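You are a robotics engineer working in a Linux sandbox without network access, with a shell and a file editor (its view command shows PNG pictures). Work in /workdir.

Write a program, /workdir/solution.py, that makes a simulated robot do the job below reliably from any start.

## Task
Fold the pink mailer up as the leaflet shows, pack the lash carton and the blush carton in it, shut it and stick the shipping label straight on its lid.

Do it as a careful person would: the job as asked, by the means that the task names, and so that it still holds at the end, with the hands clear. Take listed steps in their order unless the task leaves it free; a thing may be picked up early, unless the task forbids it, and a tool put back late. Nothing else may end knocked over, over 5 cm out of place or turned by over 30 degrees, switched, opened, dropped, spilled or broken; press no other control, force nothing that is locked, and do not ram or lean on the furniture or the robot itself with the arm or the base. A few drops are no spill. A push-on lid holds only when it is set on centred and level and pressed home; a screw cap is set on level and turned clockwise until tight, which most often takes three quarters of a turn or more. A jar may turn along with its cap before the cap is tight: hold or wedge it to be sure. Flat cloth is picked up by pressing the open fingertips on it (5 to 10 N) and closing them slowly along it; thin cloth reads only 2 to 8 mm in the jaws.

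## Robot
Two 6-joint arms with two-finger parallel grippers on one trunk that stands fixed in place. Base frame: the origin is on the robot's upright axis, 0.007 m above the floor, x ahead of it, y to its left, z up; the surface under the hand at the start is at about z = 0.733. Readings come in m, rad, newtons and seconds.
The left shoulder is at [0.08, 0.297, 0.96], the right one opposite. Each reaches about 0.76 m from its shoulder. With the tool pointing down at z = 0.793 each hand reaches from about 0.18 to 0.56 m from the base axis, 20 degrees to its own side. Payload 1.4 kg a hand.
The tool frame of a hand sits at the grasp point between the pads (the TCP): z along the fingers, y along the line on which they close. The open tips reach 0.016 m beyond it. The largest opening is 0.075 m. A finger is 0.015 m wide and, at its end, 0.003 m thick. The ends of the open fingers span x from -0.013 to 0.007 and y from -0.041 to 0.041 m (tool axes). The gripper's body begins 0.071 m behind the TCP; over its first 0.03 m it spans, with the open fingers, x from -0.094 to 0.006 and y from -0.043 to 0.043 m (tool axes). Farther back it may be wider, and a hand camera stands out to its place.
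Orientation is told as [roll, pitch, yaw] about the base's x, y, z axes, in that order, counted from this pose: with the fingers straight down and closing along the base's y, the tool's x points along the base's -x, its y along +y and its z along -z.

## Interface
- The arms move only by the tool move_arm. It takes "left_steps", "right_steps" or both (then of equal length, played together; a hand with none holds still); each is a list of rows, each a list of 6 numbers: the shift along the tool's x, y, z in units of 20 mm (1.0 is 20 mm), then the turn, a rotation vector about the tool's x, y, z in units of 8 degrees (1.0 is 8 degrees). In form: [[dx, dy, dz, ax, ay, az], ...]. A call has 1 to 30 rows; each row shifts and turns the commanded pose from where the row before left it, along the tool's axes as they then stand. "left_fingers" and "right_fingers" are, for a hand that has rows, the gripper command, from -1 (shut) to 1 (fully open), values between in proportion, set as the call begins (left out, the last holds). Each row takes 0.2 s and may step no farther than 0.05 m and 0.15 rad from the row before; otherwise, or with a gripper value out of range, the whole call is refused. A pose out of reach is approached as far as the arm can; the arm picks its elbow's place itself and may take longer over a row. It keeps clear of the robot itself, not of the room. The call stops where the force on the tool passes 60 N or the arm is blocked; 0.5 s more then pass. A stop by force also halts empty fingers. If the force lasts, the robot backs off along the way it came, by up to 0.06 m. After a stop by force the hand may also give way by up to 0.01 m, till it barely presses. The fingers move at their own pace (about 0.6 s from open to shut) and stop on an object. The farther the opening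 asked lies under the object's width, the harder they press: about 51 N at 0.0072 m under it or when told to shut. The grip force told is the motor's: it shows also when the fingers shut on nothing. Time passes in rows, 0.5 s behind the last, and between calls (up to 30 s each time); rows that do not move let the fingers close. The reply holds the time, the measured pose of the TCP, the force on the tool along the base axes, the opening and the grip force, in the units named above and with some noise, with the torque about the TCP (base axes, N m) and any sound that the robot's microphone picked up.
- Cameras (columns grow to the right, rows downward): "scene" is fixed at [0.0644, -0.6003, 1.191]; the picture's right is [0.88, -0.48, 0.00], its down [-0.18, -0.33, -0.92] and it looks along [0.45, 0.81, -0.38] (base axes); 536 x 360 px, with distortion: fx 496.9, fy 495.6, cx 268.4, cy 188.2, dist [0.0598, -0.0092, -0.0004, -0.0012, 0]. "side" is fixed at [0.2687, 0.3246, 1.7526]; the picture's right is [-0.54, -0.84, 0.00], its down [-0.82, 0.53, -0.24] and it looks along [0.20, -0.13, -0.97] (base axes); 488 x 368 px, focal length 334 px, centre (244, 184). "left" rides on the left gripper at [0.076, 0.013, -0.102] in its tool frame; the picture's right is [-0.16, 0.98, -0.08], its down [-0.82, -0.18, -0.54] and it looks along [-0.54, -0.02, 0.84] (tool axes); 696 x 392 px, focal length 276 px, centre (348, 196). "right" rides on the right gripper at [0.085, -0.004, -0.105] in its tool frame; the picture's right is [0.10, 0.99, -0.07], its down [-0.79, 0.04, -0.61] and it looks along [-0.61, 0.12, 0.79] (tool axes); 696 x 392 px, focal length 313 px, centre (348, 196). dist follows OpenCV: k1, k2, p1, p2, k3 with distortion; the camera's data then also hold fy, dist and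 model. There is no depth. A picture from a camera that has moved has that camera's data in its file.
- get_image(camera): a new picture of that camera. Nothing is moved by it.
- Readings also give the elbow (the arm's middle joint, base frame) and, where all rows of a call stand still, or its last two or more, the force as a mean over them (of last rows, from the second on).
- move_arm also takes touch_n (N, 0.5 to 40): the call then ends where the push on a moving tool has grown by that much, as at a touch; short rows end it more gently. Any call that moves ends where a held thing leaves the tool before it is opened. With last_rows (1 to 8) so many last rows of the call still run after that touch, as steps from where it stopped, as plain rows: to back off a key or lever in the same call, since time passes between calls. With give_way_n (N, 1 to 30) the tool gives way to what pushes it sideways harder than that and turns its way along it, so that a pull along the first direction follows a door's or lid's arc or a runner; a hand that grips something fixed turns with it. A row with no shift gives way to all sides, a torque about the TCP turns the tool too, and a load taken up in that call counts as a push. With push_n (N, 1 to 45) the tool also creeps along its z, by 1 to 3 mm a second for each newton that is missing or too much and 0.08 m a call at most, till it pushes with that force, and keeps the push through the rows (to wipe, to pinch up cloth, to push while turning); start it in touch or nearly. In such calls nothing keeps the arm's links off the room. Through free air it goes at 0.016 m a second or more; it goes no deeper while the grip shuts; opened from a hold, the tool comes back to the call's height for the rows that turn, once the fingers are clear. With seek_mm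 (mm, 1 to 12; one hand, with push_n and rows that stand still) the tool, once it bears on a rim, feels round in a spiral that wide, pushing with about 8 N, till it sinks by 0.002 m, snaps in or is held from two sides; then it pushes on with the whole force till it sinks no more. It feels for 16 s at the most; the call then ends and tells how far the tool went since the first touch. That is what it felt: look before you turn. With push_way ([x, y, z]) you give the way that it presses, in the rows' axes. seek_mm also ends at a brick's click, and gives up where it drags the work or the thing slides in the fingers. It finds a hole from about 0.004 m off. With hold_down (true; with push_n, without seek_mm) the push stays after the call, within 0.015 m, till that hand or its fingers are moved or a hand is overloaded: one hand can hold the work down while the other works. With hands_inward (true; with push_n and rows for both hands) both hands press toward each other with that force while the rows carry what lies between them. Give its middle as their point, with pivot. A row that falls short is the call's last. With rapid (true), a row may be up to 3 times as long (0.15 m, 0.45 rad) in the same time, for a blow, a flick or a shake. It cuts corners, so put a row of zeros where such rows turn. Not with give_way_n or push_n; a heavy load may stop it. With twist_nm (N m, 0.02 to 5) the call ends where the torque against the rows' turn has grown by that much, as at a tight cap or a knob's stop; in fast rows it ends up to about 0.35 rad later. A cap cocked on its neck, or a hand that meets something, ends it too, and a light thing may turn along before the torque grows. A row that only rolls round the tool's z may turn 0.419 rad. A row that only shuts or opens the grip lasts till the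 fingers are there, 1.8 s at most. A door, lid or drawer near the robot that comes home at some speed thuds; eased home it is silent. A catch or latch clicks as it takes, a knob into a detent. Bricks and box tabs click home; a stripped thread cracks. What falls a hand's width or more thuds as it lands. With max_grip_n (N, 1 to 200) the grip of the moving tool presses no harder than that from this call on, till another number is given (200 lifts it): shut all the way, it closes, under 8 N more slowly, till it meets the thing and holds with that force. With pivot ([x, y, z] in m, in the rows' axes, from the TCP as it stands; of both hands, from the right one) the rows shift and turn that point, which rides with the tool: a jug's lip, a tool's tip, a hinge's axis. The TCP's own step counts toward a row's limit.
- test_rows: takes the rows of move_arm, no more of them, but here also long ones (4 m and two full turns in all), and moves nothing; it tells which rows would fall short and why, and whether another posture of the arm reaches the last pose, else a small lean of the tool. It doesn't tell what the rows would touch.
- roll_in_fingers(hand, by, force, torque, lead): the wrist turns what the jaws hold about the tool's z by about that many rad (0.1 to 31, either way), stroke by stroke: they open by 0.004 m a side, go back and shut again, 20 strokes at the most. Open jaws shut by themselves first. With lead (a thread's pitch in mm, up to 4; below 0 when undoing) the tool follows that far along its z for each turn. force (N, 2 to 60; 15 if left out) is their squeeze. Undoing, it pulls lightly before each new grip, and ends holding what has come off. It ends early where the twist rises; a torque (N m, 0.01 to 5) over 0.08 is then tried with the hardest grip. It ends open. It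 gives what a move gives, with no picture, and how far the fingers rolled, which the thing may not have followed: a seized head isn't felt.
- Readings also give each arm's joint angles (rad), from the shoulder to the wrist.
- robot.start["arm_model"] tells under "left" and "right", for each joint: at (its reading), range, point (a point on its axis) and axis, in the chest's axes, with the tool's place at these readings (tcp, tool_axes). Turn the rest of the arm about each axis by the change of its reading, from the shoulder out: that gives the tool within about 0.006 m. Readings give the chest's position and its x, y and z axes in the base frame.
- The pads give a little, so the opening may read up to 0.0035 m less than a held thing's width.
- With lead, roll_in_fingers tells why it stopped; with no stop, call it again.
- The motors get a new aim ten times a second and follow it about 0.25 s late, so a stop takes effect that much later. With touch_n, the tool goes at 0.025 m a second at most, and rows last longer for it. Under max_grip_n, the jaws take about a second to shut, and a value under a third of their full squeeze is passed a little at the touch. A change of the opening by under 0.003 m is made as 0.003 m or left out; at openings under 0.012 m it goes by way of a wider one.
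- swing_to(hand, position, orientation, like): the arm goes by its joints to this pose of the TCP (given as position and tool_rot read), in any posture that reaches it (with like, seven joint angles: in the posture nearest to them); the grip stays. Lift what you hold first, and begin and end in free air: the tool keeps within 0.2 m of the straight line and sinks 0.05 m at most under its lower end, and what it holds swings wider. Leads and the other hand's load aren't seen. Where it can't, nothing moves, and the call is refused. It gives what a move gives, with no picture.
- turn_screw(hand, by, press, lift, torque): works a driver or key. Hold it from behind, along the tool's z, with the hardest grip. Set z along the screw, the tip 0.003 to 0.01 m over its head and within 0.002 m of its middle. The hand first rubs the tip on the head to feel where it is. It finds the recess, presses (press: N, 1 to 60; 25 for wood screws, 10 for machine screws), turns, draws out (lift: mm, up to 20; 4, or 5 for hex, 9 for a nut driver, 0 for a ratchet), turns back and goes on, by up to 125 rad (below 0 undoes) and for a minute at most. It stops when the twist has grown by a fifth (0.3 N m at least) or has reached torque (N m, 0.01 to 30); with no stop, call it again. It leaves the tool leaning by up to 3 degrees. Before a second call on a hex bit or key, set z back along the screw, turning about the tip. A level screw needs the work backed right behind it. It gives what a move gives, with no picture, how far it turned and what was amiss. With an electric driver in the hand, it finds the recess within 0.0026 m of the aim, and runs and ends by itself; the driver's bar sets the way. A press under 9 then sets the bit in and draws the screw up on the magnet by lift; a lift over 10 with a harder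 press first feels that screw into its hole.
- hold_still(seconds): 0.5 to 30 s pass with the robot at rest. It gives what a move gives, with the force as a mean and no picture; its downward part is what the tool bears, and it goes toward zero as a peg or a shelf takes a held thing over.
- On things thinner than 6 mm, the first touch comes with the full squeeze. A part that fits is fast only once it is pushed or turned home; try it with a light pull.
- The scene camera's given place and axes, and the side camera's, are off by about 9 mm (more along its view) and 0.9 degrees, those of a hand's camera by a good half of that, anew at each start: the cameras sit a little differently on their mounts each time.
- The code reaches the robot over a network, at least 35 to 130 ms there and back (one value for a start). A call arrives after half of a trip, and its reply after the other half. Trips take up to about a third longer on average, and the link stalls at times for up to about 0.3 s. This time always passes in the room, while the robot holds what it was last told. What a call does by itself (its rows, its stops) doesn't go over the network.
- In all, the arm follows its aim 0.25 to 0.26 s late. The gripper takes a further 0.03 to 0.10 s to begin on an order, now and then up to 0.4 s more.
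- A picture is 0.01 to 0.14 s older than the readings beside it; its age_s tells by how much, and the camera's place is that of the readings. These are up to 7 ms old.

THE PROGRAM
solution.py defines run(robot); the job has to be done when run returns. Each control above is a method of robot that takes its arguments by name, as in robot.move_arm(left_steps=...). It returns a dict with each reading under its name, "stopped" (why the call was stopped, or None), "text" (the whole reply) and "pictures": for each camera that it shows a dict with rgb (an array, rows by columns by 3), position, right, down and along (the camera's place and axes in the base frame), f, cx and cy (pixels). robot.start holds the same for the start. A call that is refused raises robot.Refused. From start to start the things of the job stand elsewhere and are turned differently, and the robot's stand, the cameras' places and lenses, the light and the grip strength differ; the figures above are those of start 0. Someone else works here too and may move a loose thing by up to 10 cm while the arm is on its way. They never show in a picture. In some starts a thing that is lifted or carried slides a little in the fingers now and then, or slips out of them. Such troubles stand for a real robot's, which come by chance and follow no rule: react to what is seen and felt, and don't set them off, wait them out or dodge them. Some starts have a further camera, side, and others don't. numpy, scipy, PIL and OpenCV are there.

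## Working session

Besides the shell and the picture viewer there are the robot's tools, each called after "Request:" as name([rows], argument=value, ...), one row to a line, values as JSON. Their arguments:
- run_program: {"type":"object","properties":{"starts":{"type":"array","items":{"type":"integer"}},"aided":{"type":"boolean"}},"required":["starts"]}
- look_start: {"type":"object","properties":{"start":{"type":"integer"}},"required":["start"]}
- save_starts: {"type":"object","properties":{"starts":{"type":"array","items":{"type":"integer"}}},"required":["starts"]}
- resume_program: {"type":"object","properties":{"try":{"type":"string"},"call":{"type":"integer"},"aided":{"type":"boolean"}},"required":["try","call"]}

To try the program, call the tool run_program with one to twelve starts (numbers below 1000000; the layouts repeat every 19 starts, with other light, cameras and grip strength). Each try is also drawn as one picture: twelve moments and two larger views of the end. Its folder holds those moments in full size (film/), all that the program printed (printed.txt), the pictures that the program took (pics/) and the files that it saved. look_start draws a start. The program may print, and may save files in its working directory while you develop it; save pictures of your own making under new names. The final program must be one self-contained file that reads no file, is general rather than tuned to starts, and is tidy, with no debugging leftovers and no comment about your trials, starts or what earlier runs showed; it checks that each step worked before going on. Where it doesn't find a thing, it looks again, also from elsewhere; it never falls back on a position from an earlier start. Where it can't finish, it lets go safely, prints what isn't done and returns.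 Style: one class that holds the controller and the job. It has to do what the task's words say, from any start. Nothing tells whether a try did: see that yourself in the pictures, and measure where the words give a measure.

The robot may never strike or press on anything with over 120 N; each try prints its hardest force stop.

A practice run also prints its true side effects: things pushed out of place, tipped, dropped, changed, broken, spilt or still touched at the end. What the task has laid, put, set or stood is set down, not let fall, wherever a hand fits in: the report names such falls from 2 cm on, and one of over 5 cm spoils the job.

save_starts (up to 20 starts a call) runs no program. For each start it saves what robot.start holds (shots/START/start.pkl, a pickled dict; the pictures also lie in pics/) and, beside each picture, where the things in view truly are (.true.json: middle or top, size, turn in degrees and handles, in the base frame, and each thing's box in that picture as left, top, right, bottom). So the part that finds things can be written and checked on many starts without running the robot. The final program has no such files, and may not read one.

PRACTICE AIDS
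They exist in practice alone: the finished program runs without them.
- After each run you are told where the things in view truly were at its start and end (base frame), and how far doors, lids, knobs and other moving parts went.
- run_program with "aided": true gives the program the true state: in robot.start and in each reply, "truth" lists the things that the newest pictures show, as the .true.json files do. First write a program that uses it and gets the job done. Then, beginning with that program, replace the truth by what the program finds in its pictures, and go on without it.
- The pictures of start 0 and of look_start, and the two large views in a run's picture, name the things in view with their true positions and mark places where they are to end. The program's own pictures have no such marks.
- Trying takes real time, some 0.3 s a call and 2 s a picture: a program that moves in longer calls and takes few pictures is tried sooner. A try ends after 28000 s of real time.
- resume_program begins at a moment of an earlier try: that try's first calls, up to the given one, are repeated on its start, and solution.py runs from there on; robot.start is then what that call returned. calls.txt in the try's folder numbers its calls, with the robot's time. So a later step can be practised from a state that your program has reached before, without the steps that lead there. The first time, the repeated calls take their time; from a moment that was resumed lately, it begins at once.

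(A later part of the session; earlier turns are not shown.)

```bash
cd /workdir && cat src/f_lid.py src/f_pack.py && cat src/c_track.py
```

```text
    # ---------------------------------------------------------------- the lid

    def aside(self, hand):
        """A path point beside the tray from which the hand can go in clear of the open lid."""
        return self.near(hand, (-180, -50, 120), slant(40, 0), (-1, -0.4, 0))

    def turn_wing(self, hand):
        """Pinches a wing, pulls the lid upright by it and bends it so that it stays half way in."""
        def point(lid, angle, back=0, pull=0):
            along = turn(1, (11 - angle / 10) * DEG) @ slant(90, -35)
            return self.near(hand, (-108, 184, CARD / 2) - back * along, along, push=(0, -pull, 0), on=self.panel("left wing", lid=lid, wing=angle))

        lid, wing = self.angles["lid"], self.angles[hand + " wing"]
        self.move(fingers={hand: 44}, speed=200, **{hand: [self.aside(hand), point(lid, wing, 75), point(lid, wing)]}); status(self, "astride", hand); snap(self, "t")
        self.grip_card(hand, "lid's wing")
        if lid < -6:
            self.move(**{hand: [point(lid / 2, wing, 0, 2)] + [point(14, 20, 0, 3)] * 2}); status(self, "upright", hand)
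        self.move(**{hand: [point(0, angle) for angle in (35, 60, 85, 102)]}); status(self, "turned", hand); snap(self, "t f")
        self.move(fingers={hand: 44}, **{hand: [point(0, 80), point(0, 60), point(0, 50, 70)]}); status(self, "off", hand)
        self.angles["lid"] = 0

    def fold_wing(self, hand):
        """Pushes a wing on round with one finger and squeezes it on the lid, so that it springs back to square."""
        def point(angle, push=0, gap=3, radius=39, width=66):
            frame = self.panel("left wing", lid=self.angles["lid"] + 2.5 * push * np.cos(angle * DEG), wing=angle)
            place = carry(frame, (-87.2 - radius, 172 + angle / 17, -gap))
            return self.near(hand, place, slant(42, 0), (1, 0, 0), push * frame[:3, 2], (0, width / 2, 0))

        half_round = self.near(hand, (-190, 20, 130), slant(45, 0))
        self.move(fingers={hand: 66}, speed=200, **{hand: [half_round, point(20, 0, 16, 80), point(40, 0, 8, 28)]}); status(self, "at", hand); snap(self, "t")
        self.move(speed=100, **{hand: [point(54, 0.5, 3, 29), point(70, 3, 3, 32), point(90, 3.3, 3, 34)]}); status(self, 90, hand); snap(self, "t")
        self.move(speed=100, **{hand: [point(115, 3.3, 3, 35), point(135, 3.3, 3, 37)]}); status(self, 135, hand); snap(self, "t f")
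        self.move(fingers={hand: 0}, squeeze=200, **{hand: [point(a, 0, 2, 38, w) for a, w in [(135, 50), (145, 26)] + [(170, 10)] * 12]}); status(self, 170, hand); snap(self, "t")
        self.move(fingers={hand: 66}, **{hand: [point(170, 0, 2, 38, 10), point(150, 0, 2, 34, 36), point(120, 0, 2, 34), point(80, 0, 40, 34), half_round, self.aside(hand)]}); status(self, "off", hand)

    def fold_tuck(self, hand):
        def point(angle, lid, back=0):
            along = slant(90, -65)
            return self.near(hand, (-55, 258, CARD / 2) - back * along, along, (-1, 0, 0), on=self.panel("tuck", lid=lid, tuck=angle))
        lid = self.angles["lid"]
        self.move(fingers={hand: 36}, speed=200, **{hand: [self.near(hand, (-170, 10, 220), slant(35, 10), (-1, 0, 0)), self.near(hand, (-115, carry(self.panel("lid"), (0, 270, 0))[1], 215), slant(30, 0), (-1, 0, 0)), point(0, lid)]}); status(self, "at", hand)
        self.grip_card(hand, "tuck flap")
        self.move(**{hand: [point(a, -5) for a in (20, 45, 70, 92)]}); status(self, 90, hand)
        self.move(**{hand: [point(70, -3), point(45, 0)]}); status(self, 45, hand)
        self.move(fingers={hand: 36}, **{hand: [point(45, 0, back) for back in (0, 0, 50)]}); status(self, "off", hand)

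    def shut_lid(self, hand):
        """Takes the corner of lid and tuck between the jaws, swings it in behind the front wall and presses the lid home."""
        def point(panel, radius, lid, tuck, pitch, width, press, gap=0, push=0):
            place = carry(self.panel(panel, lid=lid, tuck=tuck), (-4, 229.2 + radius, -gap))
            return self.near(hand, place, slant(pitch, 90) + [0.58, 0, 0], (-1, 0, 0), (0, push, -press), (0, np.sign(radius) * width / 2, 0))
        on_tuck = lambda lid, tuck, pitch, press, push=0, gap=0: point("tuck", 47, lid, tuck, pitch, 66, press, gap, push)
        on_lid = lambda lid, pitch, width, press, gap=0: point("lid", -34, lid, 0, pitch, width, press, gap)
        other, lid, tuck = OTHER[hand], self.angles["lid"], self.angles["tuck"]
        behind = lambda x=-28, y=64.5, z=31, push=0: self.near(other, (x, y, z), slant(52, 0), push=(0, -push, 0))
        self.move(fingers={other: 52}, speed=200, **{other: [behind(-150, 60, 120), behind(-100, 74, 95), behind(-34, 74, 40), behind()]})
        self.settle(other); status(self, "behind", other)
        self.move(fingers={hand: 66}, **{hand: [point("tuck", 75, lid, tuck, 25, 66, 0, 20), on_tuck(lid, tuck, 20, 0, gap=12)]}); self.settle(hand); status(self, "over", hand)
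        self.move(speed=80, **{hand: [on_tuck(lid + 8, tuck + 2, 20, 0), on_tuck(lid + 15, tuck + 10, 20, 1), on_tuck(lid + 17, tuck + 23, 18, 2.6, 0.8)]}); status(self, 68, hand)
        self.move(speed=80, **{hand: [on_tuck(13 + lid / 2, 86, 10, 4.5, 2)], other: [behind(push=0.8)]}); status(self, 88, hand)
        self.move(speed=80, **{hand: [on_tuck(7, 100, 0, 6, 2.8), on_tuck(5, 112, -8, 6.5, 3)], other: [behind(push=1.2)]}); status(self, "bent", hand); snap(self, "L", 1.2, (0, 0, 120))
        self.move(fingers={hand: 44}, squeeze=200, **{hand: [on_lid(10, -10, 44, 3)] * 2, other: [behind()]}); status(self, "grip", hand); snap(self, "L", 1.2, (0, 0, 120)); [self.look(camera) for camera in self.colours]
        self.move(speed=80, **{hand: [on_lid(a, a - 20, 44, 5) for a in (20, 35, 50)]}); status(self, 50, hand); snap(self, "L", 1.2, (0, 0, 120))
        self.move(speed=80, **{hand: [on_lid(a, a - 20, 44, 5) for a in (60, 68)]}); status(self, 68, hand); snap(self, "L", 1.2, (0, 0, 120))
        self.move(fingers={hand: 48}, **{hand: [on_lid(70, 12, 48, 4.5)]}); status(self, 70, hand); snap(self, "L", 1.2, (0, 0, 120))
        self.move(fingers={hand: 70}, **{hand: [on_lid(72, 0, 70, 4.5)]}); status(self, 72, hand); snap(self, "L", 1.2, (0, 0, 120))
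        self.move(speed=60, **{hand: [on_lid(91, 10, 70, 8)]}); status(self, "shut", hand)
        self.note(self.robot.hold_still(seconds=7)); status(self, "held", hand)
        self.move(**{hand: [on_lid(91, 10, 70, 0, gap) for gap in (0, 70)]}); status(self, "off", hand)
        self.move(speed=200, **{other: [behind(-40, 72, 45), behind(-100, 72, 110)]})


    # ---------------------------------------------------------------- the cartons

    def on_carton(self, frame, grasp, up=0, press=0):
        """The path point for the left hand that has a carton in its jaws; grasp tells its lean and place along it."""
        return spot(frame, (grasp[1], 0, 8 + up), aimed(slant(grasp[0], 0), (-1, 0, 0)), (0, 0, -press))

    def choose_grasp(self, name):
        """The carton's frame, turned so that the fingers lean along its x, and the grasp that suits the arm best."""
        frame, size = self.cartons[name]
        other, other_size = self.cartons["blush" if name == "lash" else "lash"]

        def merit(option):
            turned, (lean, along), short = option
            fingers = np.c_[carry(turned, [(along, side * (size[1] / 2 + 15), 0) for side in (-1, 1)]), [8, 8]]
            return (min(self.ease("left", *(self.on_carton(*option[:2], up) for up in (0, 40))),
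                        15 + block_gap(fingers, other, np.r_[other_size / 2, 20])) - abs(lean - 18) / 2 - short)

        return max(((frame @ level_pose(0, 0, 0, yaw * DEG), (lean, 8 - short - 0.55 * (size[0] - size[1])), short)
                    for yaw in range(0, 360, 180 if name == "lash" else 90)
                    for lean in range(0, 49, 6) for short in (0, 16)), key=merit)[:2]

    def pick_carton(self, name, frame, grasp, above=50, play=24, lift=32):
        """Lifts a carton a little; gives the grasp as it came out, or None if the jaws don't hold it."""
        width = min(75, self.cartons[name][1][1] + play)
        self.move(fingers={"left": width}, speed=200, left=[self.on_carton(frame, grasp, up) for up in (above, 25)])
        self.settle("left", within=2); status(self, f"over {grasp}", "left")
        self.move(speed=80, left=[self.on_carton(frame, grasp)])
        self.grip_carton(name); status(self, "grip", "left")
        grasp = grasp[0], carry(invert(frame), self.tip("left")[:3, 3])[0]
        if self.holds(name):
            self.way_back["left"] = [self.on_carton(frame, grasp, up) for up in (80, 0)]
            self.move(left=[self.on_carton(frame, grasp, lift)]); status(self, "up", "left")
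        if self.holds(name):
            return grasp
        self.way_back.clear()
        self.move(fingers={"left": width}, left=[self.goal["left"]] * 3 + [self.on_carton(frame, grasp, above)])
        return None

    def grip_carton(self, name):
        """Narrows the jaws until they press a carton lightly; steps that fine have to go by way of a wider opening."""
        width = self.cartons[name][1][1] + 4
        for _ in range(13):
            for opening in (width + 4.4, width):
                self.move(fingers={"left": opening}, squeeze=200, left=[self.goal["left"]] * 2)
            dprint("     g", round(width, 1), self.opening("left"), self.reading["left_finger_force"])
            if self.reading["left_finger_force"] > 3:
                break
            width -= 1 - self.reading["left_finger_force"] / 5

    def holds(self, name):
        return self.reading["left_finger_force"] > 0.8 and self.opening("left") < self.cartons[name][1][1] + 7

    def set_carton_down(self, name, frame, grasp, way):
        """Carries the held carton along path points and sets it down at a frame; tells whether it stayed in the jaws."""
        for point in way:
            self.move(left=[point])
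            if not self.holds(name):
                self.cartons[name] = (pose((*self.tip("left")[:2, 3], self.table)), self.cartons[name][1])
                self.way_back.clear()
                return False
        self.move(speed=40, left=[self.on_carton(frame, grasp, 6)])
        self.settle("left", within=2)
        self.move(speed=40, left=[self.on_carton(frame, grasp, 0, 1)]); status(self, "down", "left")
        self.way_back.clear()
        self.cartons[name] = (frame, self.cartons[name][1])
        self.move(fingers={"left": self.opening("left") + 10}, left=[self.on_carton(frame, grasp, up) for up in (0, 0, 0, 85)])
        return True

    def park_carton(self, name, grasp):
        """Sets the held carton down where it is out of the way and easy to take again."""
        size, here = self.cartons[name][1], self.tip("left")[:3, 3]

        def merit(frame):
            points = self.on_carton(frame, grasp), self.on_carton(frame, (18, grasp[1]))
            return min(self.room_for(name, frame, size), self.ease("left", *points)) - np.linalg.norm(frame[:3, 3] - here) / 100

        frame = max((level_pose(x, y, self.table, np.arctan2(y - 300, x - 60))
                     for x in range(280, 620, 20) for y in range(240, 620, 20)), key=merit)
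        return self.set_carton_down(name, frame, grasp, [self.on_carton(frame, grasp, 32)])

    def clear_room(self):
        """Moves the cartons that lie where the blank is going to be."""
        for _ in range(5):
            name = min(CARTONS, key=lambda key: self.room_for(key, *self.cartons[key]))
            if self.room_for(name, *self.cartons[name]) > -12:
                break
            self.find_carton(name)
            grasp = self.pick_carton(name, *self.choose_grasp(name))
            if grasp:
                self.park_carton(name, grasp)

    def slot(self, name):
        """A carton's frame in the tray: the two lie end to end across its middle, clear of the lid's wings and tuck flap."""
        x = self.cartons["blush"][1][0] / 2 + 4 if name == "lash" else 2 - self.cartons["lash"][1][0] / 2
        return self.box @ pose((x, 2, CARD))

    def in_tray(self, frame):
        return (np.abs(carry(invert(self.box), frame[:3, 3])[:2]) < (85, 50)).all()

    def bring_carton(self, name):
        """Takes a carton from the table to its slot, or first to where it can be taken more steeply."""
        if self.in_tray(self.find_carton(name)[0]):
            return self.shift_carton(name)
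        grasp = self.pick_carton(name, *self.choose_grasp(name))
        if grasp and grasp[0] > 24:
            self.park_carton(name, grasp)
        elif grasp:
            way = [self.on_carton(self.box @ pose((x, -10, CARD)), grasp, up) for x, up in ((-220, 40), (-170, 78))]
            way += [self.on_carton(self.slot(name) @ pose((-7, 0, 0)), grasp, up) for up in (78, 6)]
            self.set_carton_down(name, self.slot(name), grasp, way)

    def shift_carton(self, name):
        """Takes a carton that lies askew in the tray to its slot."""
        frame, size = self.cartons[name]
        yaw = yaw_of(self.box) + wrap(yaw_of(frame) - yaw_of(self.box), np.pi if name == "lash" else np.pi / 2)
        grasp = self.pick_carton(name, level_pose(*frame[:3, 3], yaw), (18, 8 - 0.55 * (size[0] - size[1])), 75, 16, 6)
        if grasp:
            self.set_carton_down(name, self.slot(name), grasp, [])

    def look_into_tray(self):
        """Notes the cartons that lie in the tray; gives for each how far it juts out toward a wing, the tuck flap or the other's slot."""
        self.move(speed=200, left=[self.shifted("left", (0, 0, max(0, 95 - self.place_of("left")[2])))])
        view, = self.look_from(left=self.near("left", (-14, -26, 122), (0, 0, -1), (-1, -1, 0)))
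        before, juts = self.box, {}
        if self.fit_mailer([self.evidence(view)], []) > 0.08 or np.linalg.norm((self.box - before)[:2, 3]) > 25:
            self.box = before
            raise RuntimeError("the tray is not where it was")
        for name, side in zip(CARTONS, (1, -1)):
            frame, _ = self.measure_carton(view, name, self.box @ pose((0, 0, CARD))) or (BASE, None)
            if self.in_tray(frame):
                size = self.cartons[name][1]
                corners = carry(invert(self.slot(name)) @ frame, np.c_[size * list(product((-0.5, 0.5), repeat=2)), np.zeros(4)])
                outward = side * corners[:, 0]
                juts[name] = max(outward.max() - size[0] / 2, -outward.min() - size[0] / 2 - 4, -corners[:, 1].min() - 42)
                self.cartons[name] = (frame, size); dprint(name, carry(invert(self.box), frame[:3, 3]), round(wrap(yaw_of(frame) - yaw_of(self.box), np.pi / 2) / DEG), size, _, juts[name])
        self.move(speed=220, left=[self.aside("left")]); cartons(self)
        return juts

    # ---------------------------------------------------------------- following the mailer as it is folded

    def evidence(self, view):
        """Adds to a view where it shows pink card (1) or clearly none (-1), and its edges as doubled directions."""
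        red, blue, light = self.hues(view)
        (table, card), arms = self.colours[view["name"]], np.zeros(view["rgb"].shape[:2], np.uint8)
        usual = (card - table) @ [2, -2.5, 0.5]
        pink = np.minimum(4 * (2 * red + 0.5 * blue) / usual - 2.4, view["rgb"][..., 0] / 12 - 3.5).clip(-1, 1)
        for hand in set(SIDE) - {view["name"]}:
            balls = arm_balls(arm_frames(hand, self.read_joints(hand)))
            for pixel, depth, radius in zip(*project(view, balls[:, :3]), balls[:, 3]):
                if depth > 60:
                    cv2.circle(arms, np.int32(pixel).tolist(), int(view["f"] * radius / depth), 1, -1)
        dark = cv2.morphologyEx(np.uint8((light < -0.7) & (pink < 0)), cv2.MORPH_OPEN, np.ones((7, 7), np.uint8))
        other = (arms | dark).astype(bool) & (pink < 0)
        for name in CARTONS:
            other |= self.carton_pixels(view, name)[0]
        pixel = np.linalg.norm((view["eye"] - self.box)[:3, 3]) / view["f"]
        colour = log_colour(view["rgb"])
        slope = cv2.Sobel(colour, -1, 1, 0) + 1j * cv2.Sobel(colour, -1, 0, 1)
        edges = (slope**2).sum(2) / ((np.abs(slope)**2).sum(2) + 0.1) * (1 - cv2.dilate(dark, np.ones((7, 7), np.uint8)))
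        edges = cv2.GaussianBlur(np.float32(np.dstack([edges.real, edges.imag])), (0, 0), 2 / pixel)
        return dict(view, pink=cv2.resize(np.float32(pink * ~other), None, fx=0.5, fy=0.5, interpolation=cv2.INTER_AREA),
                    edges=edges, pixel=min(pixel, 1.3))

    def agreement(self, views, box, angles):
        """The pink area and the other area that the mailer would cover in the views, and the length of its edges seen."""
        frames = box @ np.array(list(folded(angles).values()))
        corners, points, ahead = (np.einsum("nij,nj->ni", frames[index, :3], places) for index, places in MODEL)
        sums = np.zeros(3)
        for view in views:
            cover = np.zeros_like(view["pink"])
            for polygon in np.int32(8 * project(view, corners)[0].clip(-9e3, 9e3) - 4).reshape(-1, 8, 2):
                cv2.fillConvexPoly(cover, polygon, 1, shift=4)
            covered = view["pink"][cover > 0] * (2 * view["pixel"])**2
            sums[:2] += covered.clip(0).sum(), -covered.clip(None, 0).sum()
            pixels, depth = project(view, points)
            shown = in_view(view, pixels, depth)
            eye = np.einsum("pji,pj->pi", frames[:, :3, :3], view["eye"][:3, 3] - frames[:, :3, 3])[:, None]
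            rays = (points[shown] - view["eye"][:3, 3]) @ frames[:, :3, :3]
            share = (CARD / 2 - eye[..., 2]) / (rays[..., 2] + 1e-9)
            x, y = (np.abs(eye[..., i] + share * rays[..., i] - EXTENTS[:, i, None]) < EXTENTS[:, i + 2, None] for i in (0, 1))
            shown[shown] = ~(x & y & (share > 0) & (share < 0.99)).any(0)
            if shown.any():
                steps = (project(view, ahead[shown])[0] - pixels[shown]) @ [1, 1j]
                found = sample(view["edges"], pixels[shown][None])[0] @ [1, -1j]
                sums[2] -= (found * steps**2 / (np.abs(steps) + 1e-6)).real.sum() * view["pixel"]
        return sums

    def fit_mailer(self, views, names, widely=False):
        """Fits the mailer's pose and the named creases to the views; gives the share of it that they contradict."""
        start = self.box
        guess = np.r_[0, 0, 0, [self.angles[name] for name in names]]
        ranges = [range(-120, 121, 30)] * 2 + [range(-180, 181, 30)] + [
            range(*SWING.get(name.split()[-1], (0, 101)), 4) for name in names]

        def unpack(x):
            angles = {**self.angles, **dict(zip(names, x[3:]))}
            angles.update({side + " top": angles[side + " inner"] for side in SIDE})
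            return start @ level_pose(x[0], x[1], 0, x[2] / 120), angles

        def cost(x):
            pink, other, length = self.agreement(views, *unpack(x))
            return (other - pink) / 16 - length + 0.5 * np.abs(x - guess)[3:].clip(0, 30).sum()

        def scan(x, indices, stride=1):
            grid = list(product(*(ranges[index][::stride] for index in indices)))
            trials = np.tile(x, (len(grid) + 1, 1))
            trials[1:, indices] = grid
            return min(trials, key=cost)

        def polish(x, count, step):
            simplex = x[:count] + step * np.r_[np.zeros((1, count)), np.eye(count)]
            fit = minimize(lambda part: cost(np.r_[part, x[count:]]), x[:count], method="Nelder-Mead",
                           options=dict(initial_simplex=simplex, xatol=0.7, fatol=3, maxfev=30 * count))
            return np.r_[fit.x, x[count:]]

        x = polish(polish(scan(guess, [0, 1, 2]) if widely else guess, 3, 25), 3, -6)
        for pair in (("left outer", "left inner"), ("right outer", "right inner"), ("back", "lid"), ("lid", "tuck")):
            if set(pair) <= set(names):
                x = scan(x, [3 + names.index(name) for name in pair], 3)
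        for step in (4, -4, 2):
            for index in range(3, len(x)):
                x = scan(x, [index])
            x = polish(x, len(x), step)
        self.box, angles = unpack(x)
        self.angles.update(angles)
        pink, other, _ = self.agreement(views, self.box, angles)
        return (other + 500) / (pink + other + 1)

    def stand_by(self, hand):
        """A path point beside the mailer from which the hand's camera sees all of it."""
        side = SIDE[hand]
        place = np.clip(self.box[0, 3] - 10, 380, 440), np.clip(self.box[1, 3], -100, 200) + 200 * side, self.table + 150
        return spot(BASE, place, aimed(slant(20, -65 * side), slant(90, 150 * side)))

    def locate(self, hands, expected=()):
        """Lets hands stand by and measures the mailer's pose and some creases, given with their expected angles.

        Where that doesn't explain the pictures, it searches widely and for all creases.
        """
        self.move(fingers=dict.fromkeys(hands, 0), speed=220, **{hand: [self.stand_by(hand)] for hand in hands})
        for hand in self.adrift & set(hands):
            self.anchor(hand)
        self.angles.update(expected)
        loose = self.loose_creases()
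        names = [name for name in loose if name in expected or (name in ("back", "lid") and self.angles["back"] > 50)]
        views = [self.evidence(self.look(camera)) for camera in self.colours]
        doubt = self.fit_mailer(views, names); seen(self, doubt, names)
        if doubt > 0.08:
            doubt = self.fit_mailer(views, loose, widely=True); seen(self, doubt, loose)
        require(doubt < 0.15, "the mailer was lost from sight")

    def loose_creases(self):
        """The creases that the rolled sides don't hold."""
        return [name for name in list(PANELS)[1:] if "top" not in name and ("wing" in name or name.split()[0] not in self.rolled)
                and not (self.rolled and name in ("front", "back"))]
```

```bash
cd /workdir && cat dev/e30.py && cat dev/devlib.py && cat x.sh y.sh g.sh last.sh m.sh b.sh && ls runs | tail -15
```

```text
CORNER={1:(257,559,4),2:(385,634,-12),3:(213,540,9),6:(375,487,-11),8:(197,513,14),12:(463,549,-15),17:(404,635,-11),18:(397,494,-10)}
def fake(j):
    rng=np.random.default_rng(int(j.robot.opt.get('seed',0))); nz=O('noise',0)
    def fc(self,n):
        F=true_pose(self,n+' carton'); F[2,3]=self.table; self.look_from(left=self.pointing('left',F[:3,3],95)); self.cartons[n]=F,np.array(self.robot.T[n+' carton']['size'][:2])*1e3; return self.cartons[n]
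    def mc(self,view,n,about):
        F=true_pose(self,n+' carton'); F[2,3]=about[2,3]; return F,self.cartons[n][1]
    def fm(self,views,names,widely=False):
        self.look('scene'); self.box=gauge(self)@true_box(self.robot.T)@level_pose(*rng.normal(0,1.7*nz,2),0,rng.normal(0,1.3*nz)*DEG); self.box[2,3]=self.table; A=true_angles(self.robot.T)
        if max(abs(A[k]-self.angles[k]) for k in self.loose_creases() if k not in names or k=='tuck')>40: names=self.loose_creases()
        self.angles.update({k:A[k]+rng.normal(0,3*nz) for k in names})
        for h in SIDE:
            if h+' inner' in names: self.angles[h+' top']=self.angles[h+' inner']=(A[h+' top']+A[h+' inner'])/2
        return 0.
    M=MailerJob; M.find_carton=fc; M.measure_carton=mc; M.fit_mailer=fm; M.evidence=lambda s,v:v; M.find_label=lambda s:s.look_from(right=s.pointing('right',s.label[:3,3],80))
    j.colours={}
    if j.corner is None:
        j.label=true_pose(j,'shipping label'); j.middle=np.clip(j.box[1,3],-100,100); x,y,a=CORNER.get(int(j.robot.opt.get('n',9)),(200,680,0)); j.corner=level_pose(x,y,j.table,a*DEG)
        for n in CARTONS: F=true_pose(j,n+' carton'); F[2,3]=j.table; j.cartons[n]=F,np.array(j.robot.T[n+' carton']['size'][:2])*1e3
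        j.plan_places()
TAGS='cal placed walls rside lside packed wing1 tuck shut label'.split()
def experiment(j,tag):
    if j.robot.rep: fake(j); tag=tag or 'cal'
    todo=list(zip(TAGS,j.stages().items()))[:9 if j.robot.rep else 10]
    for t,(name,f) in todo[TAGS.index(tag)+1 if tag else 0:][:int(j.robot.opt.get('k',K))]:
        if not j.attempt(name,f): return dprint('FAILED',t)
        if 'pink mailer' in j.robot.T: gauge(j)
        keep(j,t)
    dprint('DONE',t)
LOWB=[]

# ======================= development only =======================
import pickle, time, os, sys, traceback
np.set_printoptions(precision=1,suppress=True,linewidth=220)
_f=None; _p=print
def dprint(*a,**k):
    global _f
    if not os.path.basename(os.getcwd())[:3].isdigit(): return _p(*a,**k)
    if _f is None: _f=open('out.txt','w')
    _p(*a,**k,file=_f,flush=True)
class Rec:
    def __init__(s,robot):
        s.rep=None; s.opt={}; s.r=robot; s.start=robot.start; s.Refused=robot.Refused; s.log=[('start',{},robot.start,None)]; s.job=None; s.n=0; s.T={}; s.upd(robot.start)
    def upd(s,r):
        s.fresh={t['name']:t for t in r.get('truth') or []}; s.T.update(s.fresh)
    def __getattr__(s,name):
        def f(**k):
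            r=getattr(s.r,name)(**k); s.n+=1; s.upd(r); q=dict(r); q['n']=s.n
            if q.get('pictures') and not s.rep: q['pictures']={c:{**p,'rgb':cv2.imencode('.png',p['rgb'])[1]} for c,p in q['pictures'].items()}
            s.log.append((name,k,q,pickle.dumps({a:getattr(s.job,a,None) for a in('aim','goal','box','angles','trim','load','held','rolled','cartons','label','way_back','adrift')}) if s.job else None))
            e=[l for l in r['text'].split('\n') if l and not l.startswith(('left_','right_','chest','time','taken','stops so')) and 'joints allow' not in l]
            if e and name!='test_rows': dprint('   !',s.n,r.get('time'),e)
            return r
        return f
    def save(s): pickle.dump(s.log,open('log.pkl','wb'))
TRUE_NAME={k:'pink mailer '+{'front':'front wall','back':'back wall','tuck':'tuck flap'}.get(k,k).replace('outer','outer wall').replace('inner','inner wall').replace('top','wall top').replace('wing','lid wing') for k in PANELS if k!='floor'}
def true_angles(T): return {k:T[n]['now'] for k,n in TRUE_NAME.items() if n in T}
BENT={}
def bent(j,h,g):
    a=np.linalg.norm(to_rotvec(g[:3,:3]))/DEG
    if a>2: BENT[h[0]]=max(BENT.get(h[0],0),round(a))
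def snap(j,*a,**k):
    if j.robot.rep: j.robot.rep.snap(*a,**k)
def short(n): return ''.join(w[0] for w in n.split()[2:])
def true_box(T):
    m=T['pink mailer']; y=m['yaw']*DEG
    for n in('outer wall',):
        a,b=T.get('pink mailer right '+n),T.get('pink mailer left '+n)
        if a and b and 'pivot' in a: d=np.array(a['pivot'])-b['pivot']; y=np.arctan2(d[1],d[0])
    return level_pose(*(np.array(m['centre'])*1e3-[0,0,1.35]),y)
def status(j,tag='',*hands):
    R=j.robot; s=f'[{R.n} {j.reading["time"]}] {tag}'
    for h in hands: s+=f' {h[0]}{(j.box[:3,:3].T@(j.tip(h)-j.goal[h][0])[:3,3]).round()+0} F{(j.box[:3,:3].T@j.force(h)).round()} w{j.opening(h):.1f}'
    if 'pink mailer' in R.fresh and j.box is not None:
        d=invert(j.box)@getattr(j,'gauge',BASE)@true_box(R.fresh); s+=f' box{d[:3,3].round()} {yaw_of(d)/DEG:.0f}'+(f' tilt{R.fresh["pink mailer"]["tilt"]}' if R.fresh["pink mailer"]["tilt"] else '')
    s+=' '+' '.join(f"{short(n)}={t['now']:.0f}" for n,t in sorted(R.fresh.items()) if 'now' in t and abs(t['now'])>2.5)
    if BENT: s+=f' BENT{BENT}'; BENT.clear()
    if R.rep: s+=' | '+' '.join(f'{k}:{f:.0f}'.replace(' ','_') for k,f in R.rep.touch.items() if f>.3); R.rep.touch={}
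    dprint(s.replace('.  ',' ').replace('. ',' ').replace('.]',']').replace('  ',' '))
def keep(j,tag):
    d={k:v for k,v in j.__dict__.items() if k not in('robot',)}; d['reading']={k:v for k,v in d['reading'].items() if k!='pictures'}
    if j.robot.rep: return j.robot.opt.get('nokeep') or pickle.dump((j.robot.rep.state(),d),open(f'/workdir/st/{tag}.pkl','wb'))
    pickle.dump((j.robot.n,tag,d),open(f'state_{j.robot.n}_{tag}.pkl','wb')); dprint('== state',j.robot.n,tag)
def make_job(robot):
    """fresh job, or the kept state that matches a resumed moment"""
    import glob
    R=Rec(robot)
    if robot.start.get('time',1)==0: j=MailerJob(R); R.job=j; return j,None
    st=robot.start; late=st['text'].startswith('taken')
    if late: st=robot.hold_still(seconds=.5)
    for f in sorted(glob.glob('/workdir/runs/*/state_*.pkl'),reverse=True):
        n,tag,d=pickle.load(open(f,'rb')); r=d['reading']
        if f.split('/')[-2].split('_')[1]==os.getcwd().split('_')[-1] and abs(r['time']-st['time'])<.25+3*late and all(np.abs(np.array(r[k])-st[k]).max()<.003 for k in('left_position','right_position')):
            j=MailerJob.__new__(MailerJob); j.__dict__.update(d); upgrade(j); j.robot=R; j.reading=st; R.job=j; R.n=n; dprint('resumed',f); return j,tag
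    raise Exception('no state '+str({k:v for k,v in st.items() if k in ('time','left_position','right_position')}))
def rpy(r,p,y): return Rotation.from_euler('xyz',[r,p,y],degrees=True).as_matrix()@DOWN
def run(robot):
    j,tag=make_job(robot)
    try: experiment(j,tag)
    except Exception: dprint(' <'.join(f'{f.name}:{f.lineno}' for f in traceback.extract_tb(sys.exc_info()[2])[:0:-1]),repr(sys.exc_info()[1])[:150])
    finally: j.robot.save()
def replay(run):
    """job (from the run's or its parent's kept state) and its views"""
    import glob
    L=pickle.load(open(run+'/log.pkl','rb')); fs=sorted(glob.glob(run+'/state_*.pkl'),key=lambda f:int(f.split('state_')[1].split('_')[0]))
    first=open(run+'/out.txt').readline()
    if first.startswith('resumed'): fs=[first.split()[1]]
    j=MailerJob.__new__(MailerJob); j.__dict__.update(pickle.load(open(fs[0],'rb'))[2]); V=[]; T={}
    for name,k,r,st in L:
        if 'left_position' in r: j.reading=r
        if st: j.__dict__.update(pickle.loads(st))
        fresh={t['name']:t for t in r.get('truth') or []}; T={**T,**fresh}
        if name=='get_image':
            c=k['camera']; v=dict(r['pictures'][c],name=c,n=r['n'],T=T,fresh=fresh,reading=j.reading,box=j.box,angles=getattr(j,'angles',None)); v['rgb']=cv2.imdecode(v['rgb'],1)
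            if c in SIDE: v.update(joints=j.read_joints(c),eye=j.tool(c)@j.mount[c])
            else: v['eye']=j.fixed_eye[c]
            V.append(v)
    return j,V,L
def dirn(lean,az): return np.array([np.sin(lean*DEG)*np.cos(az*DEG),np.sin(lean*DEG)*np.sin(az*DEG),-np.cos(lean*DEG)])
def upgrade(j):
    j.__dict__.setdefault('adrift',set()); j.__dict__.setdefault('held',j.box)
    if not hasattr(j,'load'): j.load={h:SLACK for h in SIDE}; j.goal={h:(g[0],SLACK) for h,g in j.goal.items()}
def contacts(j):
    import mujoco
    r=j.robot.rep; f=np.zeros(6); o=[]
    for i in range(r.d.ncon):
        mujoco.mj_contactForce(r.m,r.d,i,f); a,b=sorted(r.gn[x] for x in r.d.contact.geom[i])
        if f[0]>.2 and (a[1]!='.' or 1): o.append(f'{a}/{b}{carry(invert(j.box),r.d.contact.pos[i]*1e3).round()}{j.box[:3,:3].T@r.d.contact.frame[i].reshape(3,3).T@f[:3]}')
    dprint('      ',*o)
OPT={}
def O(k,v): return OPT.get(k,v)
def moments(j):
    r=j.robot.rep; d=r.d; m=r.m
    dprint({k:(round(d.qfrc_passive[m.jnt_dofadr[r.j[i]]],2),round(d.qpos[r.q[i]]/DEG),round(r.peak[i]/DEG)) for i,k in enumerate(r.names) if k in('back','lid','front','left wing')})
    for i,h in enumerate(SIDE): dprint(h,j.read_joints(h)/DEG,np.round(d.actuator_force[8*i:8*i+6]*10),j.trim[h]/DEG)
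def gauge(j):
    if not hasattr(j,'gauge'): j.gauge=j.box@invert(true_box(j.robot.T))
    return j.gauge
def seen(j,doubt,names):
    R=j.robot; nm=lambda k:''.join(w[0] for w in k.split())
    if 'pink mailer' not in R.T: return dprint(f'[{R.n} {j.reading["time"]}] seen {100*doubt:.0f}% {j.box[:2,3].round()} {yaw_of(j.box)/DEG+90:.0f}',*[f'{nm(k)}={j.angles[k]:.0f}' for k in names])
    A=true_angles(R.T); gauge(j); R.fresh=R.T
    status(j,f'seen {100*doubt:.0f}% '+' '.join(f'{nm(k)}{j.angles[k]-A.get(k,0):+.0f}' for k in names if abs(j.angles[k]-A.get(k,0))>3.5))
def troubled(j):
    dprint('TROUBLE',' <'.join(f'{f.name}:{f.lineno}' for f in traceback.extract_tb(sys.exc_info()[2])[:0:-1] if f.name not in('require','send','move')),str(sys.exc_info()[1])[:150])
    j.robot.fails=j.robot.__dict__.get('fails',0)+1
    if j.robot.fails>=O('fails',5): raise Exception('too many')
def true_pose(j,n):
    t=j.robot.T[n]; return gauge(j)@level_pose(*np.array(t['centre'])*1e3,t['yaw']*DEG)
def cartons(j,rel=True):
    if 'pink mailer' not in j.robot.T: return
    for n in('lash carton','blush carton','shipping label'):
        F=(invert(gauge(j)@true_box(j.robot.T)) if rel else BASE)@true_pose(j,n); dprint('   ',n.split()[0],F[:3,3].round(),round(yaw_of(F)/DEG),j.robot.T[n]['tilt'],end='')
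    dprint()
#!/bin/bash
# x.sh run from to : log lines between two call numbers
awk -v a=$2 -v b=$3 '/^\[/{n=substr($1,2)+0} n>=a&&n<=b' /workdir/runs/$1/out.txt | grep -vE "\] seen|\[.stops so far: .*. *\]$" | sed -E "s/ F\[[^]]*\]//g; s/^\[([0-9]+) [0-9.]+\]/\1/; s/ (${H:-lbe|lfe|llw|l})=-?[0-9]+//g; s/\[ /[/g" | tr -s ' ' | cut -c1-${W:-150}
#!/bin/bash
sed -E "s/ F\[[^]]*\]//g; s/^\[([0-9]+) ([0-9.]+)\]/\1${T:+ \\2}/; s/ (${H:-lbe|lfe|rbe|rfe|liw|low|lwt|riw|row|rwt|bw|fw})=-?[0-9]+//g; s/\[ /[/g; s/-0([] ])/0\1/g" | tr -s ' ' | cut -c1-${W:-150}
#!/bin/bash
sed -E "s, \\| .*,," | grep -E "^##|seen|TROUBLE|FAILED|DONE|Error|took|lash |blush |slip|on lid|==${1:+|$1}" | grep -v "^$" | sed -E 's/ F\[[^]]*\]//g; s/ \| .*//; s/ [rl](be|fe|iw|ow|wt)=(8[6-9]|9[0-4])//g' | tr -s ' ' | cut -c1-${W:-170} | sed -z 's/\n== state/ ==/g'
#!/bin/bash
cd /workdir; n=$(ls runs | tail -1 | cut -d_ -f1); for d in runs/${n}_*; do echo "## $d"; cat $d/out.txt; done; date
#!/bin/bash
cd /workdir; ./build.sh dev/e30.py && python3 rep.py "$@" | sed 's/[LR].tip>floor:[12].//; s/box. *-*0 -*0 -*0. -*0//' | cut -c1-400
#!/bin/bash
# b.sh K : dev build that runs K steps
cd /workdir; K=$1 ./build.sh dev/e30.py
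102_start312
102_start313
102_start314
103_start305
103_start306
103_start308
103_start310
103_start313
103_start315
103_start316
103_start317
103_start318
103_start319
103_start320
103_start321
```

```bash
cd /workdir && ./m.sh lside n=9 nokeep=1 | ./g.sh | tail -12; for r in 310 320; do echo "## $r"; grep -nE "crack|^ +g |\] (over|grip|up|down) |lash |blush " runs/103_start$r/out.txt | sed -E 's/ F\[[^]]*\]//; s/ box.*//' | cut -c1-110 | awk '/over \(/{p=1} p' | head -60; done
```

```text
blush [-49.8 0.6 2.7] 0 [50. 50.] [50. 50.] 1.2955728993269773
 lash [27. 1. 12.] -180 0 blush [-50. 1. 12.] -90 0 shipping [250. 139. 75.] -36 0
[68 413.4] seen 0% bw=90 fw=90 l=-24
[75 421.0] seen 0% bw=90 fw=90 l=-24
[87 451.1] seen 0% bw=90 fw=90 llw=100 l=-4
[92 456.7] seen 0% bw=90 fw=90 llw=99 l=-3
[98 463.0] seen 0% bw=90 fw=90 llw=99 l=-3
[109 491.4] seen 0% bw=90 fw=90 llw=97 l=-3 rlw=100
[119 509.1] seen 0% bw=90 fw=90 llw=96 l=-3 rlw=99 tf=47
[138 541.2] seen 0% bw=90 fw=90 llw=95 l=92 rlw=97 tf=87
DONE shut
took 19 s
## 310
3:[36 38.1] over (18, np.float64(-19.569731903076175)) l[ 0 0 -1] w71.0
4:     g 51.2 51.0 0.2
5:     g 50.2 49.9 0.1
6:     g 49.3 49.0 0.0
7:     g 48.3 48.0 0.5
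8:     g 47.4 47.7 3.3
9:[47 50.7] grip l[ 1 2 -2] w47.7
10:[48 51.7] up l[ 1 3 -5] w47.7
11:[51 56.4] down l[ 0 2 -1] w47.7
12:[60 66.9] over (48, np.float64(7.484844970703125)) l[ 1 5 -14] w70.6
13:     g 50.9 50.9 1.9
14:     g 50.3 50.6 3.7
15:[65 72.9] grip l[ 1 2 -5] w50.6
16:[66 74.0] up l[ 3 12 -33] w50.6
17:[72 82.0] down l[-1 4 0] w50.6
19:[80 92.4] over l[0 0 1] w0.0 r[1 0 1] F[ 1 -1 -0] w0.0
24:[90 105.4] over l[-1 0 2] w0.0 r[-1 0 0] F[-1 -2 2] w0.0
29:[102 122.1] over l[0 0 0] w0.0 r[1 1 1] F[-3 -3 1] w0.0
34:[115 137.9] over l[-1 0 -1] w0.0 r[ 1 1 -1] F[1 1 0] w0.0
45:[132 167.1] grip l[ 1 -2 -1] w1.9
56:[151 196.1] grip l[ 2 -4 0] w2.1
58:[153 201.6] over l[-1 -1 -3] w2.1
80:[185 274.4] grip l[-2 -2 -1] w2.1
99:[223 338.4] up r[ 4 -3 -3] w2.1 l[ 4 -1 0] F[-2 1 12] w2.2
103:[232 350.8] up r[-5 -5 1] w0.0
124:[267 401.6] grip r[ 2 -3 0] w2.6
141:[301 452.0] up l[-1 -1 -4] w1.9 r[-2 -4 3] F[ 2 -1 16] w2.6
145:[310 463.8] up l[ 5 -2 1] w0.0
166:    lash [-363.   70.    7.] -79 0    blush [-337.  207.    8.] -85 0    shipping [ 484. -123.   74.] -19 
167:[350 520.8] over (18, np.float64(-19.709665679931643)) l[-1 1 0] w70.6
168:     g 50.9 50.6 0.0
169:     g 49.9 49.6 0.1
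170:     g 49.0 48.599999999999994 0.0
171:     g 48.0 47.800000000000004 1.9
172:     g 47.3 47.7 4.3
173:[361 533.4] grip l[ 0 -1 -2] w47.7
174:[362 534.5] up l[ 0 -4 -7] w47.7
175:[369 545.3] down l[-1 -2 0] w47.7
176:lash [27.4  1.9  2.7] 0 [97.3 46.9] [101.3  45.2] -0.5341861209417331
177:    lash [26.  2. 10.] 179 0    blush [-337.  207.    8.] -85 0    shipping [ 484. -123.   74.] -19 0
178:[378 557.9] over (24, np.float64(6.862404441833496)) l[ 1 0 -1] w74.6
179:     g 52.1 52.5 0.1
180:     g 51.1 51.5 0.1
181:     g 50.1 50.4 0.2
182:     g 49.2 49.4 0.1
183:   ! 389 576.2 ['heard: crack, crack', 'stopped in row 2 (left hand): the held thing left the tool; the co
184:     g 48.2 45.900000000000006 44.3
185:[390 577.1] grip l[ 0 0 -2] w45.9
186:[391 578.1] up l[ 0 -8 -15] w45.9
187:[400 589.9] down l[ 0 -1 2] w45.9
188:lash [28.2  2.2  2.7] 0 [97.3 46.9] [97.5 45.6] -0.7366366744989747
189:blush [-50.4   5.9   2.7] -1 [50.2 48.1] [50.3 41.7] 4.038447976716313
190:    lash [28.  3. 10.] -180 0    blush [-50.   4.  11.] -179 0    shipping [ 484. -123.   74.] -19 0
193:[414 606.9] grip r[ 1 -3 1] w2.6
208:[447 658.0] grip l[-1 3 1] w2.6
228:[489 727.0] over l[0 0 0] w65.6
232:[493 733.0] grip l[ -6 -4 -12] w44.2
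## 320
3:[39 41.2] over (18, np.float64(-20.07117805480957)) l[ 0 0 -1] w65.9
4:     g 46.4 46.0 0.0
5:     g 45.4 45.0 0.0
6:     g 44.4 44.3 1.4
8:     g 43.7 43.9 3.3
9:[49 51.9] grip l[-1 -1 -1] w43.9
10:[50 52.9] up l[-2 -3 -4] w43.9
11:[56 60.1] down l[ 0 -2 0] w43.9
13:[67 70.2] over l[0 0 0] w0.0 r[ 0 0 -1] F[ 0 -1 0] w0.0
22:[82 93.2] grip l[ 1 0 -2] w2.1
33:[100 119.8] grip l[ 1 -2 3] w2.1
35:[102 125.2] over l[-1 0 1] w2.1
57:[134 195.6] grip l[-1 0 -2] w2.3
76:[172 256.1] up r[1 3 4] w2.1 l[ 1 -1 -3] F[-2 -0 13] w2.1
80:[181 267.8] up r[-7 3 5] w0.0
101:[216 317.1] grip r[0 0 3] w2.7
118:[250 365.1] up l[-2 -4 -4] w2.1 r[-1 0 4] F[ 3 -1 14] w2.7
122:[259 376.2] up l[ 4 -2 1] w0.0
136:[288 415.0] grip r[1 0 1] w2.7
147:    lash [-384.  -64.    8.] 111 0    blush [-342.  255.    8.] 14 0    shipping [272. 167.  74.] 15 0
148:[322 451.4] over (18, np.float64(-18.144753456115726)) l[1 0 0] w70.9
149:     g 49.1 48.800000000000004 0.0
150:     g 48.1 47.9 0.1
151:     g 47.1 46.699999999999996 0.0
152:     g 46.1 45.8 0.0
153:     g 45.1 44.8 0.0
154:     g 44.1 44.3 2.2
155:     g 43.6 43.9 4.0
156:[337 467.4] grip l[ 0 -2 -2] w43.9
157:[338 468.4] up l[ 0 -3 -3] w43.9
158:[346 479.8] down l[-1 -1 0] w43.9
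159:lash [29.8  7.3  2.7] 0 [92.6 45.1] [93.6 41.5] -0.7334662809999912
160:    lash [25.  5. 11.] 1 0    blush [-342.  255.    8.] 14 0    shipping [272. 167.  74.] 15 0
161:[356 492.9] over (36, np.float64(7.277468299865722)) l[ 0 0 -1] w74.9
162:     g 56.4 55.9 0.1
163:     g 55.4 54.9 0.0
164:     g 54.4 54.9 0.0
165:     g 53.4 54.0 0.1
166:     g 52.4 52.8 0.0
168:     g 51.4 51.9 0.3
169:     g 50.5 50.7 0.4
170:   ! 374 512.8 ['heard: crack', 'stopped in row 2 (left hand): the held thing left the tool; the commanded
171:     g 49.5 47.1 38.3
172:[375 513.6] grip l[ 0 0 -3] w47.1
173:[376 514.6] up l[ 1 -6 -18] w47.1
174:[382 521.0] down l[ 1 -2 3] w47.1
175:lash [29.5  8.3  2.7] 0 [92.6 45.1] [92.7 41.4] -1.2378537163072707
176:    lash [25.  5. 11.] 1 0    blush [-417.  154.    8.] 15 0    shipping [272. 167.  74.] 15 0
177:[391 534.0] over (18, np.float64(7.0064231872558596)) l[0 1 1] w75.0
178:     g 54.8 54.9 0.1
179:     g 53.8 54.0 0.0
180:     g 52.8 53.0 0.0
181:     g 51.8 52.1 0.1
182:     g 50.8 50.9 0.1
183:     g 49.8 50.0 0.2
184:     g 48.9 49.2 1.5
185:     g 48.2 49.0 3.4
186:[408 552.0] grip l[ 0 0 -3] w49.0
187:[409 553.0] up l[ 1 -3 -8] w48.8
188:[416 562.9] down l[ 0 -1 -1] w49.0
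```

```bash
cd /workdir && cat > t87.py <<'E'
import pickle,sys,numpy as np
L=pickle.load(open(f'runs/{sys.argv[1]}/log.pkl','rb'))
for name,k,r,st in L:
    n=r.get('n',0)
    if int(sys.argv[2])<=n<=int(sys.argv[3]) and 'left_gripper_width' in r:
        print(n,r['time'],name,'cmd',round((k.get('left_fingers',np.nan)+1)*37.5,1),'max',k.get('max_grip_n'),'rows',len(k.get('left_steps',[])),'w',r['left_gripper_width'],'F',r['left_finger_force'],r['stopped'] and r['stopped'][:200], [l for l in r['text'].split('\n') if 'heard' in l])
E
python3 t87.py 103_start310 378 392; python3 t87.py 103_start320 362 376;  python3 t87.py 103_start320 42 50
```

```text
378 557.9 move_arm cmd nan max None rows 1 w 0.0746 F 0.1 None []
379 559.0 move_arm cmd nan max None rows 2 w 0.0746 F 0.0 None []
380 560.3 move_arm cmd 56.5 max 200 rows 2 w 0.0565 F 0.1 None []
381 561.5 move_arm cmd 52.1 max 200 rows 2 w 0.0525 F 0.1 None []
382 562.6 move_arm cmd 55.5 max 200 rows 2 w 0.0555 F 0.1 None []
383 563.6 move_arm cmd 51.1 max 200 rows 2 w 0.0515 F 0.1 None []
384 564.7 move_arm cmd 54.5 max 200 rows 2 w 0.0546 F 0.1 None []
385 566.7 move_arm cmd 50.1 max 200 rows 2 w 0.0504 F 0.2 None []
386 567.7 move_arm cmd 53.6 max 200 rows 2 w 0.0534 F 0.1 None []
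387 573.6 move_arm cmd 49.2 max 200 rows 2 w 0.0494 F 0.1 None []
388 574.6 move_arm cmd 52.6 max 200 rows 2 w 0.0525 F 0.0 None []
389 576.2 move_arm cmd 48.2 max 200 rows 2 w 0.0459 F 43.7 stopped in row 2 (left hand): the held thing left the tool; the commanded pose is now the measured one ['heard: crack, crack']
390 577.1 move_arm cmd 48.2 max 200 rows 1 w 0.0459 F 44.3 None []
391 578.1 move_arm cmd nan max None rows 2 w 0.0459 F 43.8 None []
392 581.6 move_arm cmd nan max None rows 14 w 0.0459 F 44.3 None []
362 499.4 move_arm cmd 58.8 max 200 rows 2 w 0.0589 F 0.0 None []
363 500.6 move_arm cmd 54.4 max 200 rows 2 w 0.0549 F 0.0 None []
364 501.6 move_arm cmd 57.8 max 200 rows 2 w 0.058 F 0.1 None []
365 502.8 move_arm cmd 53.4 max 200 rows 2 w 0.054 F 0.1 None []
366 503.8 move_arm cmd 56.8 max 200 rows 2 w 0.0568 F 0.0 None []
367 504.8 move_arm cmd 52.4 max 200 rows 2 w 0.0528 F 0.0 None []
368 505.8 move_arm cmd 55.8 max 200 rows 2 w 0.0559 F 0.0 None []
369 507.5 move_arm cmd 51.4 max 200 rows 2 w 0.0519 F 0.0 stopped in row 2 (left hand): the held thing left the tool; the commanded pose is now the measured one []
370 508.3 move_arm cmd 51.4 max 200 rows 1 w 0.0519 F 0.3 None []
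371 509.3 move_arm cmd 54.9 max 200 rows 2 w 0.0547 F 0.1 None []
372 510.3 move_arm cmd 50.5 max 200 rows 2 w 0.0507 F 0.4 None []
373 511.3 move_arm cmd 53.9 max 200 rows 2 w 0.0538 F 0.2 None []
374 512.8 move_arm cmd 49.5 max 200 rows 2 w 0.0471 F 38.7 stopped in row 2 (left hand): the held thing left the tool; the commanded pose is now the measured one ['heard: crack']
375 513.6 move_arm cmd 49.5 max 200 rows 1 w 0.0471 F 38.3 None []
376 514.6 move_arm cmd nan max None rows 2 w 0.0471 F 38.6 None []
42 44.5 move_arm cmd 46.4 max 200 rows 2 w 0.046 F 0.0 None []
43 45.5 move_arm cmd 49.8 max 200 rows 2 w 0.05 F 0.0 None []
44 46.7 move_arm cmd 45.4 max 200 rows 2 w 0.045 F 0.0 None []
45 47.7 move_arm cmd 48.8 max 200 rows 2 w 0.049 F 0.0 None []
46 48.9 move_arm cmd 44.4 max 200 rows 2 w 0.0443 F 1.4 None []
47 49.9 move_arm cmd 48.1 max 200 rows 2 w 0.0483 F 0.0 None []
48 51.1 move_arm cmd 43.7 max 200 rows 2 w 0.0439 F 3.0 stopped in row 2 (left hand): the held thing left the tool; the commanded pose is now the measured one []
49 51.9 move_arm cmd 43.7 max 200 rows 1 w 0.0439 F 3.3 None []
50 52.9 move_arm cmd nan max None rows 2 w 0.0439 F 3.7 None []
```

```bash
cd /workdir; grep -l "crack" runs/*/out.txt; cat > t88.py <<'E'
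import pickle,sys,glob,numpy as np
for f in sorted(glob.glob('runs/*/out.txt')):
    if 'crack' not in open(f).read(): continue
    L=pickle.load(open(f.replace('out.txt','log.pkl'),'rb'))
    L=[x for x in L if 'left_gripper_width' in x[2]]
    for i,(name,k,r,st) in enumerate(L):
        if 'crack' in r['text']:
            print(f)
            for name,k,r,st in L[i-2:i+2]:
                print('  ',r.get('n'),r['time'],'cmd',round((k.get('left_fingers',np.nan)+1)*37.5,1),'max',k.get('max_grip_n'),'rows',len(k.get('left_steps',[])),'w',r['left_gripper_width'],'F',r['left_finger_force'],r['stopped'] and r['stopped'][:60], [l for l in r['text'].split('\n') if 'heard' in l])
E
python3 t88.py
```

```text
runs/100_start313/out.txt
runs/102_start313/out.txt
runs/103_start310/out.txt
runs/103_start320/out.txt
runs/100_start313/out.txt
   58 67.3 cmd nan max None rows 1 w 0.0707 F 0.0 None []
   59 68.2 cmd nan max None rows 2 w 0.0707 F 0.1 None []
   60 72.0 cmd 0.0 max 8 rows 4 w 0.0439 F 5.9 None ['heard: crack']
   61 72.9 cmd nan max None rows 2 w 0.0439 F 6.4 None []
runs/102_start313/out.txt
   309 442.6 cmd nan max None rows 1 w 0.0473 F 3.0 None []
   310 443.4 cmd nan max None rows 1 w 0.0473 F 2.5 None []
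   311 444.9 cmd nan max None rows 1 w 0.0428 F 12.3 None ['heard: crack']
   312 446.7 cmd 52.8 max None rows 6 w 0.0527 F 0.0 None []
runs/103_start310/out.txt
   387 573.6 cmd 49.2 max 200 rows 2 w 0.0494 F 0.1 None []
   388 574.6 cmd 52.6 max 200 rows 2 w 0.0525 F 0.0 None []
   389 576.2 cmd 48.2 max 200 rows 2 w 0.0459 F 43.7 stopped in row 2 (left hand): the held thing left the tool;  ['heard: crack, crack']
   390 577.1 cmd 48.2 max 200 rows 1 w 0.0459 F 44.3 None []
runs/103_start320/out.txt
   372 510.3 cmd 50.5 max 200 rows 2 w 0.0507 F 0.4 None []
   373 511.3 cmd 53.9 max 200 rows 2 w 0.0538 F 0.2 None []
   374 512.8 cmd 49.5 max 200 rows 2 w 0.0471 F 38.7 stopped in row 2 (left hand): the held thing left the tool;  ['heard: crack']
   375 513.6 cmd 49.5 max 200 rows 1 w 0.0471 F 38.3 None []
```

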